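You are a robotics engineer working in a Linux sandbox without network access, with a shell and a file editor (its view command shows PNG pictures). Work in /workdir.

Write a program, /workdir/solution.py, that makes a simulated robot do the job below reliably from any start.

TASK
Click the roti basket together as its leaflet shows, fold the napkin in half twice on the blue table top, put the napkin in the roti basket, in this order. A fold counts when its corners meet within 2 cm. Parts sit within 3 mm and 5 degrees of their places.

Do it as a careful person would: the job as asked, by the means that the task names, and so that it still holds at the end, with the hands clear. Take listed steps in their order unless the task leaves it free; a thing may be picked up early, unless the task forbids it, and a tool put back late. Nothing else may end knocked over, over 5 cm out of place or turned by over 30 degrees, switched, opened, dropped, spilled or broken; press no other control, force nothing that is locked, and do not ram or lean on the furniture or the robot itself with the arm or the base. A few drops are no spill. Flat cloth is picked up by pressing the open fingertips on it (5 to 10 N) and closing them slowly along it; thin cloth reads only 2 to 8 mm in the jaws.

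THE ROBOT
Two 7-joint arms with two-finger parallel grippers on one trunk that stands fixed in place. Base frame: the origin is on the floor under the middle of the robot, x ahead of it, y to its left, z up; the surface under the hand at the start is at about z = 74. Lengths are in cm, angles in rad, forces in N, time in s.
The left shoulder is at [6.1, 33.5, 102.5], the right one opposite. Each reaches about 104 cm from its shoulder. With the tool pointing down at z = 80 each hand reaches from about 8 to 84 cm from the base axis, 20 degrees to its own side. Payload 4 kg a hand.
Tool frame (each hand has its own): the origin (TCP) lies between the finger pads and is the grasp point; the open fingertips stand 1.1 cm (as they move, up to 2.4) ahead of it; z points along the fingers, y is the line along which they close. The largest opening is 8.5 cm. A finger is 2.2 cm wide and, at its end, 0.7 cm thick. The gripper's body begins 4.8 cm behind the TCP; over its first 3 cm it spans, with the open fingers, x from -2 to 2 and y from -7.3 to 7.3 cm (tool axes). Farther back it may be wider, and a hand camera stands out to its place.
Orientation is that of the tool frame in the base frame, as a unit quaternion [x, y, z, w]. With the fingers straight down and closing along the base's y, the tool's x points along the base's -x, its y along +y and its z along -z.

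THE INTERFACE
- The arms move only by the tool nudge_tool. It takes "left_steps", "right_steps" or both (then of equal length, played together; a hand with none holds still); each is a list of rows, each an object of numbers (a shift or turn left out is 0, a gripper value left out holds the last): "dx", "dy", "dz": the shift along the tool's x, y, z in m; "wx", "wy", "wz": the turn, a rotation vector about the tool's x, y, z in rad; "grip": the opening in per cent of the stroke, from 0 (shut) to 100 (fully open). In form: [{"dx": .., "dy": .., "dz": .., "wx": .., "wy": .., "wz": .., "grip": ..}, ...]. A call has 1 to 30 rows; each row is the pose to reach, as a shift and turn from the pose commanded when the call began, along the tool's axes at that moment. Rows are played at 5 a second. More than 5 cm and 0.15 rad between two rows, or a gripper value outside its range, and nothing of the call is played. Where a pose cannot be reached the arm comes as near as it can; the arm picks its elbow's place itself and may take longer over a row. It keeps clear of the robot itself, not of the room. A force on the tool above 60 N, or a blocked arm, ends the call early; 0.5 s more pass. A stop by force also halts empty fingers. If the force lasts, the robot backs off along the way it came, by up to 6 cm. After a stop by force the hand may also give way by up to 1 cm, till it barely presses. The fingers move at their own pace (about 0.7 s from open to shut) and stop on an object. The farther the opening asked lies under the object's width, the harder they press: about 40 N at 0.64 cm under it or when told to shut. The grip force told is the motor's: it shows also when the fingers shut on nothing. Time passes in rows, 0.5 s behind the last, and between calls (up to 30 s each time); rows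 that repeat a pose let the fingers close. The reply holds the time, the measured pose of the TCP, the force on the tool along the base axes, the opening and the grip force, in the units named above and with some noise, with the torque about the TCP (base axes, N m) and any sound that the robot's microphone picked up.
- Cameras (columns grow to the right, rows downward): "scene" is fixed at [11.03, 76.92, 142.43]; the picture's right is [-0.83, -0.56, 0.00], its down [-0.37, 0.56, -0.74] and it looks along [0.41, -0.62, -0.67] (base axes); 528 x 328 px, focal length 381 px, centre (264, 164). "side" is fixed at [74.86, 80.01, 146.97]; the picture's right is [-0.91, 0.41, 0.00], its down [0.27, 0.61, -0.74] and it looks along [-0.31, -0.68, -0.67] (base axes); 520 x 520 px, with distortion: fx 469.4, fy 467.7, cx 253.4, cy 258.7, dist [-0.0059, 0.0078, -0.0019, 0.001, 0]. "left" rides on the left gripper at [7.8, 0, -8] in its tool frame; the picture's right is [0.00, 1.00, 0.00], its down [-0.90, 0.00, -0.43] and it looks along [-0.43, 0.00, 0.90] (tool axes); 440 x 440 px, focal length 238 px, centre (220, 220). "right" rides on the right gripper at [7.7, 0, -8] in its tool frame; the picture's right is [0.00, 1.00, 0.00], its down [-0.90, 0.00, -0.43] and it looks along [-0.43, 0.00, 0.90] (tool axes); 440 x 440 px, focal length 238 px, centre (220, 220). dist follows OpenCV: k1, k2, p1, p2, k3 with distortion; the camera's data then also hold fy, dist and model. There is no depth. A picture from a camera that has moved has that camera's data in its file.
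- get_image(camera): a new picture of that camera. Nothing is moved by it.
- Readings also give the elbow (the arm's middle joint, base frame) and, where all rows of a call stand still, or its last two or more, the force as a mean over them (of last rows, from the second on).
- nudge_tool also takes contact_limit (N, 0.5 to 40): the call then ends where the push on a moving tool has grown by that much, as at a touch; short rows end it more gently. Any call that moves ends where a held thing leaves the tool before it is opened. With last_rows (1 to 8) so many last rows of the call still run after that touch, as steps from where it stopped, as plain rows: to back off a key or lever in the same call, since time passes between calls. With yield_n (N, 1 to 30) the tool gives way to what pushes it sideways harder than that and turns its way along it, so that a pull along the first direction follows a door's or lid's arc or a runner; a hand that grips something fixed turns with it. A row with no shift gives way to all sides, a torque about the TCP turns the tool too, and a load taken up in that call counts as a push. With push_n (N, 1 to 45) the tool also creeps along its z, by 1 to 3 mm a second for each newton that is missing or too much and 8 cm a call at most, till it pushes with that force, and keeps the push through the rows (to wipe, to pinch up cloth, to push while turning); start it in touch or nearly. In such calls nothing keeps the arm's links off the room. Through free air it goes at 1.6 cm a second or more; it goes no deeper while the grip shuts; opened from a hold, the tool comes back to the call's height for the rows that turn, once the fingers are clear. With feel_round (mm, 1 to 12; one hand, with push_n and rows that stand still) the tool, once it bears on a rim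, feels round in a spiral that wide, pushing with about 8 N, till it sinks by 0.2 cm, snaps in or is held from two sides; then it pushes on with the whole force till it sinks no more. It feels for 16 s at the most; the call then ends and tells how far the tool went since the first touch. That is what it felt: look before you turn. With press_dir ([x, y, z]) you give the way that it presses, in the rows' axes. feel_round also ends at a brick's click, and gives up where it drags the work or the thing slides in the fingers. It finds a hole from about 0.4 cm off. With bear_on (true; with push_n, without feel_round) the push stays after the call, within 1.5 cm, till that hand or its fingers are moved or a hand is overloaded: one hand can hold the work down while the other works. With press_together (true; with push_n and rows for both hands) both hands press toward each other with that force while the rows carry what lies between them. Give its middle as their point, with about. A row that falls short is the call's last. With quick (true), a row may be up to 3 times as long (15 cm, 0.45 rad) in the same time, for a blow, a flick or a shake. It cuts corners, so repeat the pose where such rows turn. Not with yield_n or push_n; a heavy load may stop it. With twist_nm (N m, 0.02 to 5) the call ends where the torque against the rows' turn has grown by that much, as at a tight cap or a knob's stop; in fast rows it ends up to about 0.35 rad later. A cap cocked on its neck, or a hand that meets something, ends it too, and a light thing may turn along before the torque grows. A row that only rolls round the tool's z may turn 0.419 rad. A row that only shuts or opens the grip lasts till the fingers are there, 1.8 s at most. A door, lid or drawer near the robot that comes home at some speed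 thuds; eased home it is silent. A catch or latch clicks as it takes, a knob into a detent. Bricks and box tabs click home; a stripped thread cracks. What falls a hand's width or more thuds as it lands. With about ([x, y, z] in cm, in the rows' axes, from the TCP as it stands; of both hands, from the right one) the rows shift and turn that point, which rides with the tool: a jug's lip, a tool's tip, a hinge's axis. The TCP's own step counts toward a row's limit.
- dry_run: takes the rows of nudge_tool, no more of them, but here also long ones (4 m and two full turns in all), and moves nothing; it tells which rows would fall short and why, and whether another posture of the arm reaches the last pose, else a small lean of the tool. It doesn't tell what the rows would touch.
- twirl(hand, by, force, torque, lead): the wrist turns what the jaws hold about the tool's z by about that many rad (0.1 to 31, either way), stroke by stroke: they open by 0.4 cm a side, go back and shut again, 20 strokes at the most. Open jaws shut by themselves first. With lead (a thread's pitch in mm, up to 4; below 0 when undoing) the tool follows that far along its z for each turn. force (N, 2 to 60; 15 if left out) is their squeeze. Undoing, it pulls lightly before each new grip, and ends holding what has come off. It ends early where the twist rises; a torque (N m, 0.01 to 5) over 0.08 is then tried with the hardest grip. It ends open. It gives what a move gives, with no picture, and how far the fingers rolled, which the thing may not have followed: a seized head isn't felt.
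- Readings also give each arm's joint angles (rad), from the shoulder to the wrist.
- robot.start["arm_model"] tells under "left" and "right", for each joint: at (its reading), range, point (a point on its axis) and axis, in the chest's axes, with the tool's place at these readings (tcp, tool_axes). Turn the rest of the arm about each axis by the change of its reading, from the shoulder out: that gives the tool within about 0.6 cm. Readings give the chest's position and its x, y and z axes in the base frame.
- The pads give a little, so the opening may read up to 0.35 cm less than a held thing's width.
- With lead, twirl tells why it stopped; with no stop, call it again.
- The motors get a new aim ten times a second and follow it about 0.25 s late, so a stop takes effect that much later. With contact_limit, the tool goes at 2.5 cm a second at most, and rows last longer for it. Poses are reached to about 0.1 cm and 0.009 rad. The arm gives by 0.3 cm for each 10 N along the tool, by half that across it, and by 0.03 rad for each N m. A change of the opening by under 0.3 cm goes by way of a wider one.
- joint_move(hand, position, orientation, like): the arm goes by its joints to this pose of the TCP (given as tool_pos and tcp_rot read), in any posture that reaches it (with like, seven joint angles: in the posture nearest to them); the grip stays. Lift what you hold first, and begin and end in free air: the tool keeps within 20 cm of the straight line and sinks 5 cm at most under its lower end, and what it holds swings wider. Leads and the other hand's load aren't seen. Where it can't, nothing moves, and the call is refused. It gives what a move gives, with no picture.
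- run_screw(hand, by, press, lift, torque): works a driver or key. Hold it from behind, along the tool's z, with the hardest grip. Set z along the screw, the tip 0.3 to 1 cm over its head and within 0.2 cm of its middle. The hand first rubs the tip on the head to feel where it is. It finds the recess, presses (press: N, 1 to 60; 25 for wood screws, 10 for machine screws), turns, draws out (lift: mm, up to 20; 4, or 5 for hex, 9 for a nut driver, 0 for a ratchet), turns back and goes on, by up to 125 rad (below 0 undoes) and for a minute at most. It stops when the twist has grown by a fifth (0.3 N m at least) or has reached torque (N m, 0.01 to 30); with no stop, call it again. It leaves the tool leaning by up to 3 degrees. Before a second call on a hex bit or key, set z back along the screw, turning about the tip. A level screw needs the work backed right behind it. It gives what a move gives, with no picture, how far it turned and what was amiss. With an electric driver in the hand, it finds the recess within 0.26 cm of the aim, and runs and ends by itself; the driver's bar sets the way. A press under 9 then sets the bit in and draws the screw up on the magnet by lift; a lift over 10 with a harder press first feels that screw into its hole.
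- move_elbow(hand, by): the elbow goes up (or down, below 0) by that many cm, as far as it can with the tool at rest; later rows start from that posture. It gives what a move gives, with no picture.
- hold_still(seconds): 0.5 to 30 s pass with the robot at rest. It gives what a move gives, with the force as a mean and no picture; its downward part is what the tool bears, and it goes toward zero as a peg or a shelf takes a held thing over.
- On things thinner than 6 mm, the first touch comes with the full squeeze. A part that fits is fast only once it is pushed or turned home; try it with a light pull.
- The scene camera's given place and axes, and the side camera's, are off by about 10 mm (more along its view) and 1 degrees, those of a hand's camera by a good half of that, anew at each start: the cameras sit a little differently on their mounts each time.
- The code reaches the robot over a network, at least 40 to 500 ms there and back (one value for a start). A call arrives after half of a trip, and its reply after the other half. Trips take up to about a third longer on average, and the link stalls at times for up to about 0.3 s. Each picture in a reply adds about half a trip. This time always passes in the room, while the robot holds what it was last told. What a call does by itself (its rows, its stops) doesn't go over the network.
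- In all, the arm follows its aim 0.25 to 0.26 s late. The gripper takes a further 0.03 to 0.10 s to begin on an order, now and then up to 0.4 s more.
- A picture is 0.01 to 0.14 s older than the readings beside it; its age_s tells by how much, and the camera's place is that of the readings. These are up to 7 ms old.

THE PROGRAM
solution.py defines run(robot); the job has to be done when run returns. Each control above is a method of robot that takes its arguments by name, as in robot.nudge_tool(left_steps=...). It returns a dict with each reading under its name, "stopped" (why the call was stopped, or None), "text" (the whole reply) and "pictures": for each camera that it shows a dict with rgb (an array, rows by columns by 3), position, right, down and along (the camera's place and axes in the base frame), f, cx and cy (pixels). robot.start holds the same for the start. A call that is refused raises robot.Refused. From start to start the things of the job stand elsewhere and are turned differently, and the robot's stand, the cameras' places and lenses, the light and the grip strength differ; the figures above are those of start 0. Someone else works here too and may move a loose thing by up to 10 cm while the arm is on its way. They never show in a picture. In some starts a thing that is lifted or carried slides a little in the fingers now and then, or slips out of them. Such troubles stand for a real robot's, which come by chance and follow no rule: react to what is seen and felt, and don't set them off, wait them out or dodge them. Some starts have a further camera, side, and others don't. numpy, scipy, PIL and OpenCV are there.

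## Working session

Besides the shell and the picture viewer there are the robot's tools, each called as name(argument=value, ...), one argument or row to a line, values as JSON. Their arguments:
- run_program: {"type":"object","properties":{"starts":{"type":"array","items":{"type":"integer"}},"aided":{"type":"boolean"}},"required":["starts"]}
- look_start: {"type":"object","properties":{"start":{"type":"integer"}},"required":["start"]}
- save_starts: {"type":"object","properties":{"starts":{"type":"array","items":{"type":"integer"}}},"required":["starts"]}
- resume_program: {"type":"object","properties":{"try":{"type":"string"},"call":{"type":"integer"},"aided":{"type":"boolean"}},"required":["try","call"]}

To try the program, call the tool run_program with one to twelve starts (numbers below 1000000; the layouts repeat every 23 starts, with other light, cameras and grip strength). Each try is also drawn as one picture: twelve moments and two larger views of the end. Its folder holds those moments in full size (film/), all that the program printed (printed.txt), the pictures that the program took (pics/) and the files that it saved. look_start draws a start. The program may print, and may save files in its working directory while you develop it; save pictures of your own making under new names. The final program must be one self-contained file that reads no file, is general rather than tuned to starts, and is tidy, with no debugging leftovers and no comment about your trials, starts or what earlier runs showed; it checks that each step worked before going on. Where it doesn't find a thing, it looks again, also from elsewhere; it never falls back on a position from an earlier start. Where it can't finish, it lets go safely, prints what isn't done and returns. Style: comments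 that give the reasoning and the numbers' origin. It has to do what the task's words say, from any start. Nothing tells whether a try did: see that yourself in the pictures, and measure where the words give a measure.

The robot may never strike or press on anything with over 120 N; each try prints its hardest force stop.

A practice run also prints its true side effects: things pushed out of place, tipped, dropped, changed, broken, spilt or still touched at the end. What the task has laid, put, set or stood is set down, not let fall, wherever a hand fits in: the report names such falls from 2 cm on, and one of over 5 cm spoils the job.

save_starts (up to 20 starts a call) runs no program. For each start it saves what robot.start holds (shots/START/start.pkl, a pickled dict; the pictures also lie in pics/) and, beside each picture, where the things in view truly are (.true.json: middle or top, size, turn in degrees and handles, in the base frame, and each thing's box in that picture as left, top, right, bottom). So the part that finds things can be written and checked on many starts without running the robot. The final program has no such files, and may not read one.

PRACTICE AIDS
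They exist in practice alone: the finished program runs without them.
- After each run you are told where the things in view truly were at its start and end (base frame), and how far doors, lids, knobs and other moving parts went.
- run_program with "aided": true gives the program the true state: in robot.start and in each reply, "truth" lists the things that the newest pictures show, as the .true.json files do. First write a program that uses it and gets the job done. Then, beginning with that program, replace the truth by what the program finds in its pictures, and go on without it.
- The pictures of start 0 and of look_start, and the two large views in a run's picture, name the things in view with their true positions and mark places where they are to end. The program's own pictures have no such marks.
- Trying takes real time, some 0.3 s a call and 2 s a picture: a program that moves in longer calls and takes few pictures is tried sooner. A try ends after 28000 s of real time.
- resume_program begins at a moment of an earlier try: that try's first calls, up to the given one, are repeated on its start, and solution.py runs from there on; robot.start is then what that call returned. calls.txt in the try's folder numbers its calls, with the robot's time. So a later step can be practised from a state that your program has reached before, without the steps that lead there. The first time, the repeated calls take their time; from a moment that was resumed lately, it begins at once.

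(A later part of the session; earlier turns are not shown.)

```bash
cd /workdir && cat c10.py | head -30; echo ------; cat c13.py | head -30; tail -32 runs/038_start14/calls.txt | cut -c1-260
```

```text
SETS=[(4.4,1.5),(4.4,2.2),(4.4,4.3),(6.5,1.5),(6.5,2.2),(6.5,3.2),(8.4,2.2),(8.4,3.2),(4.4,3.2),(5.4,2.2),(4.4,5.4),(3.6,2.2)]
def main(robot,k):
    a=Arms(robot); O=np.array([41,3,74.]); h='right'; W,ins=SETS[k]
    a.unwind('left',Pose([48,24,92],down(60))); a.unwind('right',Pose([48,-12,92],down(-60)))
    A,B,C,D=nap(a)
    ml,mr=(A+D)/2,(B+C)/2; u=unit(at_height(ml-mr,0)); yaw=azimuth(u); d=np.cross(UP,u)
    S={'left':tips_at(ml-ins*u,down(yaw)),'right':tips_at(mr+ins*u,down(yaw+180))}
    a.move_both({h:S[h].shifted(5*UP) for h in S},grip=W)
    pinch(a,S,W); a.nudge(left_steps=[{'grip':0}]*3,right_steps=[{'grip':0}]*3); say(a,'firm')
    lay(a,S,d,O,[(0,17,0),(21,0.6,0)]); release(a,['left'],d)
    a.move('left',Pose([44,34,90],down(90,-35)),Pose([44,31,82],down(90,-35)),grip=8.5); c1=nap(a,'f1','left')
    R0=S[h].R; r=np.linalg.norm(ml-mr)/2-ins; dx=0
    def at(t,z): return tips_at(O-d*dx+turn(UP,t)@(-u)*(np.sqrt(r*r-max(0,z-1.6)**2))+z*UP,turn(UP,t)@R0)
    def go(*K,n=6): a.play({h:[at(*(np.array(k0)+f*(np.array(k1)-k0))) for k0,k1 in zip(K,K[1:]) for f in np.linspace(0,1,2+int(max(abs(k1[0]-k0[0])/n,abs(k1[1]-k0[1])/(n/4))))[1:]]})
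    E=(180,1.6); CONE=[(0,0.7),(15,4),(45,6),(135,6),(165,4),E]
    go(*CONE); c2=nap(a,'a0','left'); print('RES',0,W,ins,a.opening(h),*c1.ravel(),*c2.ravel())
    go(E,(180,0.7)); c3=nap(a,'a1','left'); print('RES',1,W,ins,a.opening(h),*c2.ravel(),*c3.ravel())
    go((180,0.7),(165,4),(135,6),(45,6),(15,4),(0,1),(-8,1),(0,0.7),n=7); release(a,[h],d); c1=nap(a,'f1b')
    K=np.array(tru(a,'napkin')[0]['corners']); nose=np.sort((K-O)@d)[2:].mean(); print('K',K.tolist(),nose)
    th=(0,12)[k%2]; b=(2.5,3.5,4.5)[k//2%3]; r=15.1-2.2; 
    a.move(h,Pose(O-r*u+10*UP,down(yaw+180)))
    P=scoop(a,h,O+nose*d-r*u,-d,th,b); dx=b-nose-0.3; R0=down(yaw+180)
    go(*CONE); c2=nap(a,'b0','left'); print('RES',2,th,b,a.opening(h),*c1.ravel(),*c2.ravel())
    release(a,[h],d); nap(a,'f2')
------
def main(robot,k):
    a=Arms(robot); h,g='left','right'; sg=-1
    O=np.array([43,11,74.]); W=4.2; ins=2.2; V=k%3
    a.unwind('left',Pose([48,24,92],down(60))); a.unwind('right',Pose([48,-12,92],down(-60)))
    A,B,C,D=nap(a)
    ml,mr=(A+D)/2,(B+C)/2; u=unit(at_height(ml-mr,0)); yaw=azimuth(u); d=np.cross(UP,u)
    S={'left':tips_at(ml-ins*u,down(yaw)),'right':tips_at(mr+ins*u,down(yaw+180))}
    a.move_both({h:S[h].shifted(5*UP) for h in S},grip=W)
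    pinch(a,S,W,n=12)
    lay(a,S,d,O,[(0,17,0),(21,0.6,0)]); release(a,[g],d)
    a.move(g,Pose([42,-36,94],down(-80))); c1=nap(a,'f1')
    R0=S[h].R; r=np.linalg.norm(ml-mr)/2-ins
    def at(t,z): return tips_at(O+turn(UP,sg*t)@(-u*sg)*(np.sqrt(r*r-max(0,z-1.6)**2)-0.4*t/180)+z*UP,turn(UP,sg*t)@R0)
    def go(*K,n=6): a.play({h:[at(*(np.array(k0)+f*(np.array(k1)-k0))) for k0,k1 in zip(K,K[1:]) for f in np.linspace(0,1,2+int(max(abs(k1[0]-k0[0])/n,abs(k1[1]-k0[1])/(n/4))))[1:]]})
    E=((176,173,176)[V],1.6); CONE=[(0,0.7),(15,4),(45,6),(135,6),(162,4),E]
    go(*CONE); c2=nap(a,'a0'); print('RES',0,V,k,*c1.ravel(),*c2.ravel())
    M=at(*E).point([0,0,TIP]); R=at(*E).R
    T=lambda s,z,t=0,w=0:tips_at(at_height(M,74+z)+d*s+w*u,turn(np.cross(UP,-d),-t)@R)
    if V==0:
        a.move(h,T(0.2,1.8,50),step=1); a.move(h,T(0.2,1.8,50),T(0.2,1.8,50),grip=1.2); a.move(h,T(3.2,2.2,50),T(5,5,45),T(3,10,0),step=0.8)
    elif V==1:
        a.move(h,T(0,1.6),T(0,1.6),grip=1.0); a.move(h,T(0.5,1.3),T(2.2,1.0),T(2.2,5),step=0.5)
    else:
        a.move(h,T(0,1.6),T(0,1.6),grip=1.5); a.move(h,T(0.5,3),T(1,6),step=0.8)
    c3=nap(a,'f2'); print('RES',1,V,k,*c2.ravel(),*c3.ravel())
    a.move(h,T(-1,5),grip=0); a.move(h,T(-0.5,2.5),T(1.3,1.0),step=0.6); a.nudge(left_steps=[{}]*8,push_n=3)
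    if V==2 or k>=6:
        P=a.pose(h); a.play({h:[P.shifted(d*f) for f in np.linspace(0.2,1.2,6)]},push_n=2)
    a.move(h,a.pose(h).shifted(6*UP),step=1.5); c4=nap(a,'pr'); print('RES',2,V,k,*c3.ravel(),*c4.ravel())
    a.move(h,Pose([44,36,95],down(20))); shot(a,'left','over'); h='right'
222 387.6 s nudge_tool
223 389.5 s nudge_tool
224 390.3 s nudge_tool
225 392.8 s nudge_tool
226 395.0 s nudge_tool
227 396.7 s nudge_tool
228 398.1 s nudge_tool
229 398.2 s get_image
230 401.9 s nudge_tool
231 402.0 s get_image
232 405.8 s nudge_tool
233 405.9 s get_image
234 408.7 s nudge_tool
235 409.5 s nudge_tool
236 410.7 s nudge_tool
237 412.8 s nudge_tool
238 417.4 s nudge_tool
239 417.5 s get_image
240 422.3 s nudge_tool
241 425.1 s nudge_tool
242 425.1 s get_image
243 429.9 s nudge_tool
244 430.0 s get_image
245 431.0 s nudge_tool
246 434.4 s nudge_tool
247 436.1 s nudge_tool
248 436.2 s get_image
249 438.7 s nudge_tool
250 438.7 s get_image
251 438.8 s get_image
252 438.9 s get_image
253 439.0 s get_image
```

```bash
cd /workdir && head -16 runs/033_start5/calls.txt | tr '\n' ';'; echo; head -16 runs/033_start28/calls.txt | tr '\n' ';'; echo; for s in 14 21 11; do n=$(grep -h "^NAP pinch" runs/038_start$s/log.txt | head -1 | cut -d' ' -f3); grep -B9 -A6 " $n s nudge" runs/038_start$s/calls.txt | tr '\n' ';'; echo; done
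```

```text
1 12.2 s joint_move;2 25.0 s joint_move;3 25.2 s get_image;4 27.1 s nudge_tool;5 28.4 s nudge_tool;6 29.3 s nudge_tool;7 31.4 s nudge_tool;8 41.3 s nudge_tool;9 42.4 s nudge_tool;10 45.8 s nudge_tool;11 50.8 s nudge_tool;12 52.2 s nudge_tool;13 53.8 s nudge_tool;14 56.2 s nudge_tool;15 58.3 s nudge_tool;16 58.5 s get_image;
1 11.9 s joint_move;2 24.7 s joint_move;3 24.9 s get_image;4 26.9 s nudge_tool;5 28.2 s nudge_tool;6 29.1 s nudge_tool;7 31.2 s nudge_tool;8 39.9 s nudge_tool;9 41.0 s nudge_tool;10 44.3 s nudge_tool;11 49.2 s nudge_tool;12 50.7 s nudge_tool;13 52.4 s nudge_tool;14 55.1 s nudge_tool;15 57.8 s nudge_tool;16 58.0 s get_image;
198 336.1 s nudge_tool;199 340.9 s nudge_tool;200 344.4 s nudge_tool;201 344.5 s get_image;202 349.0 s nudge_tool;203 352.9 s nudge_tool;204 353.8 s nudge_tool;205 355.0 s nudge_tool;206 357.1 s nudge_tool;207 361.1 s nudge_tool;208 361.2 s get_image;209 365.2 s nudge_tool;210 365.2 s get_image;211 370.1 s nudge_tool;212 371.4 s nudge_tool;213 371.5 s get_image;
182 307.4 s nudge_tool;183 308.8 s nudge_tool;184 312.2 s nudge_tool;185 312.3 s get_image;186 316.6 s nudge_tool;187 320.6 s nudge_tool;188 321.4 s nudge_tool;189 322.6 s nudge_tool;190 324.8 s nudge_tool;191 330.7 s nudge_tool;192 330.8 s get_image;193 335.2 s nudge_tool;194 335.3 s get_image;195 340.1 s nudge_tool;196 341.5 s nudge_tool;197 341.6 s get_image;
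186 387.4 s nudge_tool;187 389.2 s nudge_tool;188 393.1 s nudge_tool;189 393.6 s get_image;190 398.5 s nudge_tool;191 403.2 s nudge_tool;192 404.5 s nudge_tool;193 406.1 s nudge_tool;194 409.1 s nudge_tool;195 418.2 s nudge_tool;196 418.6 s get_image;197 423.4 s nudge_tool;198 423.9 s get_image;199 429.3 s nudge_tool;200 431.0 s nudge_tool;201 431.4 s get_image;
```

```bash
cd /workdir && ls
```

```text
L
a.png
a1.py
a2.py
base.py
build.sh
c1.py
c10.py
c11.py
c12.py
c13.py
c14.py
c15.py
c16.py
c17.py
c2.py
c3.py
c4.py
c5.py
c6.py
c7.py
c8.py
c9.py
cal.py
caltest.py
cbase.py
cl.py
crop.py
dev.py
dev2.py
last.sh
lg.py
m1.py
mm.py
mock.py
mocka.py
mockb.py
mont.py
old
p1_motion.py
p2_old.py.txt
p2_vision.py
p3_scene.py
p4_basket.py
p5_cloth.py
p6_main.py
pics
pin.py
r8.py
r9.py
runs
shots
solution.py
start0
t1.py
t2.py
t20.py
t21.py
t22.py
t23.py
t24.py
t25.py
t26.py
t3.py
t4.py
t5.py
t6.py
tab.py
tmp.png
v
vt.py
vu.py
```

```bash
cd /workdir && cat p5_cloth.py
```

```text
# --------------------------------------------------------------------- cloth

# The napkin is folded square to the robot: first toward it, then to its left.
NEAR, LEFT = heading(180), heading(90)
DIAGONAL = unit(LEFT - NEAR)    # from the folded napkin's closed corner inward
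SCOOP_LEAN = 10
INSET = 3.0     # the hands pinch this far inside the napkin's edges
BITE = 4.2      # cloth between the fingertips; under 3.8 cm it may not buckle


def polyline(knots, steps):
    """Points along straight lines through the knots, the first left out, with
    no number changing by more than its step."""
    knots = np.array(knots, float)
    return np.vstack([np.linspace(a, b, 2 + int(max(abs(b - a) / steps)))[1:]
                      for a, b in zip(knots, knots[1:])])


def cloth_points(view, middle, half, z):
    """The piece of cloth in the square about `middle`, as points on level z."""
    points = lattice(at_height(middle, z), half, 0.1)
    seen = view.sample(view.colour["tan"] + view.colour["pale"], points) > 0.5
    seen = cv2.morphologyEx(seen.astype(np.uint8), cv2.MORPH_OPEN, np.ones((3, 3)))
    # A plain pale thing next to the cloth has no orange checks near it.
    checks = (view.sample(view.colour["tan"], points) > 0.5).astype(np.uint8)
    near_checks = cv2.dilate(cv2.erode(checks, np.ones((3, 3))), np.ones((41, 41)))
    points = points[largest_patch(seen & near_checks > 0)]
    if len(points) < 8000:
        raise Mishap("the napkin is not where it was")
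    return points


def outermost(points, way):
    return points[np.argmax(points @ way)]


def both_ends(middle, yaw, half):
    """The hands on a line with this heading, their cameras outward."""
    return {hand: tips_at(middle + half * heading(yaw + side), down(yaw + side))
            for hand, side in zip(HANDS, (0, 180))}


class Folding:
    """Folds the napkin and puts it in the basket. Limp cloth slips off when it
    is held by its edges, so it is always held by a crease."""

    def __init__(self, scene):
        self.scene, self.arms = scene, scene.arms

    def pinch(self, tools, width, force, drift=(0, 0, 0)):
        """Sets the open fingertips on the cloth and closes them slowly along it.
        The tool shifts by `drift`, in its axes, for each cm that they close."""
        arms = self.arms
        for height, step in ((5, ROW_SHIFT), (0.8, 1.5)):
            goals = {hand: tool.shifted(height * UP) for hand, tool in tools.items()}
            if not arms.move_both(goals, step, grip=width):
                arms.fail(" or the ".join(tools))
        arms.nudge(**{hand + "_steps": [{}] * 8 for hand in tools}, push_n=force)
        widths = np.r_[width, width, np.linspace(width, 0, int(width / 0.34)), 0, 0, 0]
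        # The fingers follow their orders about one row late.
        rows = [arms.row(flat(0, 0, 0, 0), flat(0, 0, 0, 0).shifted((width - was) * np.array(drift)), now)
                for was, now in zip(widths, widths[1:])]
        arms.nudge(**{hand + "_steps": rows for hand in tools}, push_n=force)
        self.check_hold(tools)

    def check_hold(self, hands):
        """A crease reads 0.15 cm or more in the fingers."""
        if any(self.arms.opening(hand) < 0.1 for hand in hands):
            raise Mishap("the fingers have no hold of the napkin")

    def carry(self, paths):
        if not self.arms.play(paths):
            self.arms.fail(" or the ".join(paths))
        self.check_hold(paths)

    def retried(self, take):
        """A pinch that comes up empty leaves the cloth lying, so it is tried
        again after a new look."""
        arms = self.arms
        for _ in range(3):
            try:
                return take()
            except Mishap as mishap:
                print(f"{mishap}; looking again")
                low = [hand for hand in HANDS if arms.pose(hand).p[2] < TABLE + 5]
                if low:
                    arms.grip(low, BITE)
                    arms.move_both({hand: arms.pose(hand).shifted(6 * UP) for hand in low}, 1.5)
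        raise Trouble("the napkin could not be picked up")

    def middle_line(self):
        """The middles of the flat napkin's left and right edges."""
        scene = self.scene
        square = scene.loose[NAPKIN][0]
        view = scene.look_down("right", square.p, 36)
        square = search(view, NAPKIN, square.p, 11)[0][1]
        points = cloth_points(view, square.p, 18, square.p[2])
        scene.loose[NAPKIN] = [square]
        yaw = wrap(square.yaw, 90)
        corners = [outermost(points, heading(yaw + way)) for way in (45, 135, 225, 315)]
        sides = np.linalg.norm(corners - np.roll(corners, 1, 0), axis=1)
        if abs(sides - 2 * NAPKIN.half[0]).max() > 2.5:
            raise Trouble("the napkin does not lie flat")
        return np.mean(corners[:2], 0), np.mean(corners[2:], 0)

    def take_middle(self):
        """Pinches both ends of the middle line. Returns its middle, its heading
        and how far the hands are from the middle."""
        left, right = self.middle_line()
        middle, yaw = (left + right) / 2, azimuth(left - right)
        half = np.linalg.norm(left - right) / 2 - INSET
        for hand in HANDS[::-1]:
            self.arms.travel(hand, both_ends(middle + 9 * UP, yaw, half)[hand], BITE)
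        self.pinch(both_ends(middle, yaw, half), BITE, 7)
        return middle, yaw, half

    def fold_once(self, crease):
        """Both hands lift the middle line till the halves hang side by side,
        then draw them down flat, with the crease's middle at `crease`. The
        right hand keeps its hold; returns how far from the middle that is."""
        arms = self.arms
        middle, yaw, half = self.retried(self.take_middle)
        # Half the napkin hangs 13 cm from the fingers; 21 cm lays it out straight.
        hanging = at_height(crease - 21 * NEAR, middle[2] + 17)
        risen = at_height(middle + 0.77 * (hanging - middle), hanging[2])
        knots = [(*middle, yaw), (*risen, 90), (*hanging, 90)]
        for way in (polyline(knots, (1.2, 1.2, 1.2, 3)),
                    polyline([knots[-1], (*crease[:2], middle[2] + 0.6, 90)], 0.85)):
            poses = [both_ends(knot[:3], knot[3], half - 0.1) for knot in way]
            self.carry({hand: [pose[hand] for pose in poses] for hand in HANDS})
        tool = arms.pose("left")
        arms.play({"left": [tool] * 3}, grip=2.1)
        arms.go("left", tool.shifted(3 * NEAR + 2.5 * UP), step=0.7)
        arms.go("left", tool.shifted(3 * NEAR + 10 * UP), step=2)
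        self.scene.park("left")
        return half

    def fold_again(self, crease, half):
        """The right hand takes its end of the crease in a half circle to the
        other end, round the far side. The half that it leads rolls over in a
        cone, so both layers stay held."""
        arms, hand = self.arms, "right"

        def on_circle(angle, z):
            # The crease rises from the table by about 1.6 cm with no more length.
            radius = np.sqrt(half ** 2 - max(0, z - 1.6) ** 2)
            return tips_at(crease + radius * heading(angle - 90) + z * UP, down(angle - 90))

        knots = [(0, 0.7), (15, 4), (45, 6), (135, 6), (164, 4), (179, 1.6)]
        self.carry({hand: [on_circle(*knot) for knot in polyline(knots, (6, 1.5))]})
        end = on_circle(*knots[-1])

        def beside(near, z):
            return end.shifted(near * NEAR + (z - 1.6) * UP)

        arms.play({hand: [end] * 2}, grip=1.5)
        arms.go(hand, beside(0.5, 3), beside(1, 6), step=0.8)
        # The pinched ridge stands up and holds the top layer back. Shut fingers
        # press it over and draw it a little toward the robot.
        arms.go(hand, beside(-1, 5), grip=0)
        arms.go(hand, beside(-0.5, 2.5), beside(1.3, 1.0), step=0.6)
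        arms.nudge(right_steps=[{}] * 8, push_n=3)
        arms.move(hand, arms.pose(hand).shifted(1.2 * NEAR), step=0.21, push_n=2)
        arms.go(hand, arms.pose(hand).shifted(6 * UP), step=1.5)

    def fold(self, crease):
        self.fold_again(crease, self.fold_once(crease))
        self.scene.loose[NAPKIN] = [flat(*(crease + 7 * (LEFT - NEAR))[:2], 0)]

    def scoop(self):
        """Takes all layers by the closed corner. One finger pins them, while the
        other one, which is lower, comes in along the table from 1 cm outside."""
        middle, inward, lean = self.scene.loose[NAPKIN][0].p, DIAGONAL, SCOOP_LEAN
        view = self.scene.look_down("right", middle, 28)
        corner = outermost(cloth_points(view, middle, 14, TABLE + 0.4), -inward)
        axes = down(azimuth(inward) - 90, lean, azimuth(inward))
        sine, cosine = np.sin(np.radians(lean)), np.cos(np.radians(lean))
        width, across = (BITE + 1) / cosine, cosine * inward + sine * UP
        tips = at_height(corner - inward, TABLE + 0.7 * sine) + width / 2 * across
        drift = (0, (cosine ** 2 - 0.5) * (across @ axes[:, 1]), 0.1)
        tool = Pose(tips, axes).backed(tip_ahead(width))
        self.arms.travel("right", tool.shifted(7 * UP), width)
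        self.pinch({"right": tool.shifted(0.4 * UP)}, width, 6, drift)

    def put_in(self):
        """Draws the napkin by its closed corner over the rim. The layers would
        fan out if it hung free or went round a bend, so it trails straight
        behind the hand, 30 degrees askew to fit in the basket."""
        arms, scene, hand = self.arms, self.scene, "right"
        scene.locate(scene.hide_seated(scene.look_down(hand, scene.basket.p, 30)), BASKET, scene.basket)
        self.retried(self.scoop)
        start = at_height(arms.pose(hand).point([0, 0, TIP]), TABLE)
        first, last = azimuth(DIAGONAL), 120 + wrap(scene.basket.yaw, 180)

        def tool(point, z, trail=last, lean=0):
            return tips_at(point + z * UP, down(trail - 90, lean, trail))

        def before(cm):
            return at_height(scene.basket.p, TABLE) + cm * heading(last)

        # 9.5 cm up, the cloth clears the trim and its end still drags.
        self.carry({hand: arms.route(hand, [
            tool(start - DIAGONAL, 2.5, first, SCOOP_LEAN),
            tool((start + before(17)) / 2, 7.5, (first + 2 * last) / 3, SCOOP_LEAN / 2),
            tool(before(17), 9), tool(before(12), 9.5)], 1.2)})
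        end = tool(before(-8), 3.7)
        self.carry({hand: arms.route(hand, [tool(before(3), 9.5), tool(before(-4.5), 6), end], 1.1)})
        arms.play({hand: [end] * 2}, grip=2.5)
        arms.go(hand, end.backed(3), tool(before(-3), 16), step=1)
        points = cloth_points(scene.look_down(hand, scene.basket.p, 30), scene.basket.p, 22, TABLE + 3)
        if abs(scene.basket.local(points)[:, :2]).max() > 11.5:
            raise Trouble("the napkin hangs over the basket's rim")
```

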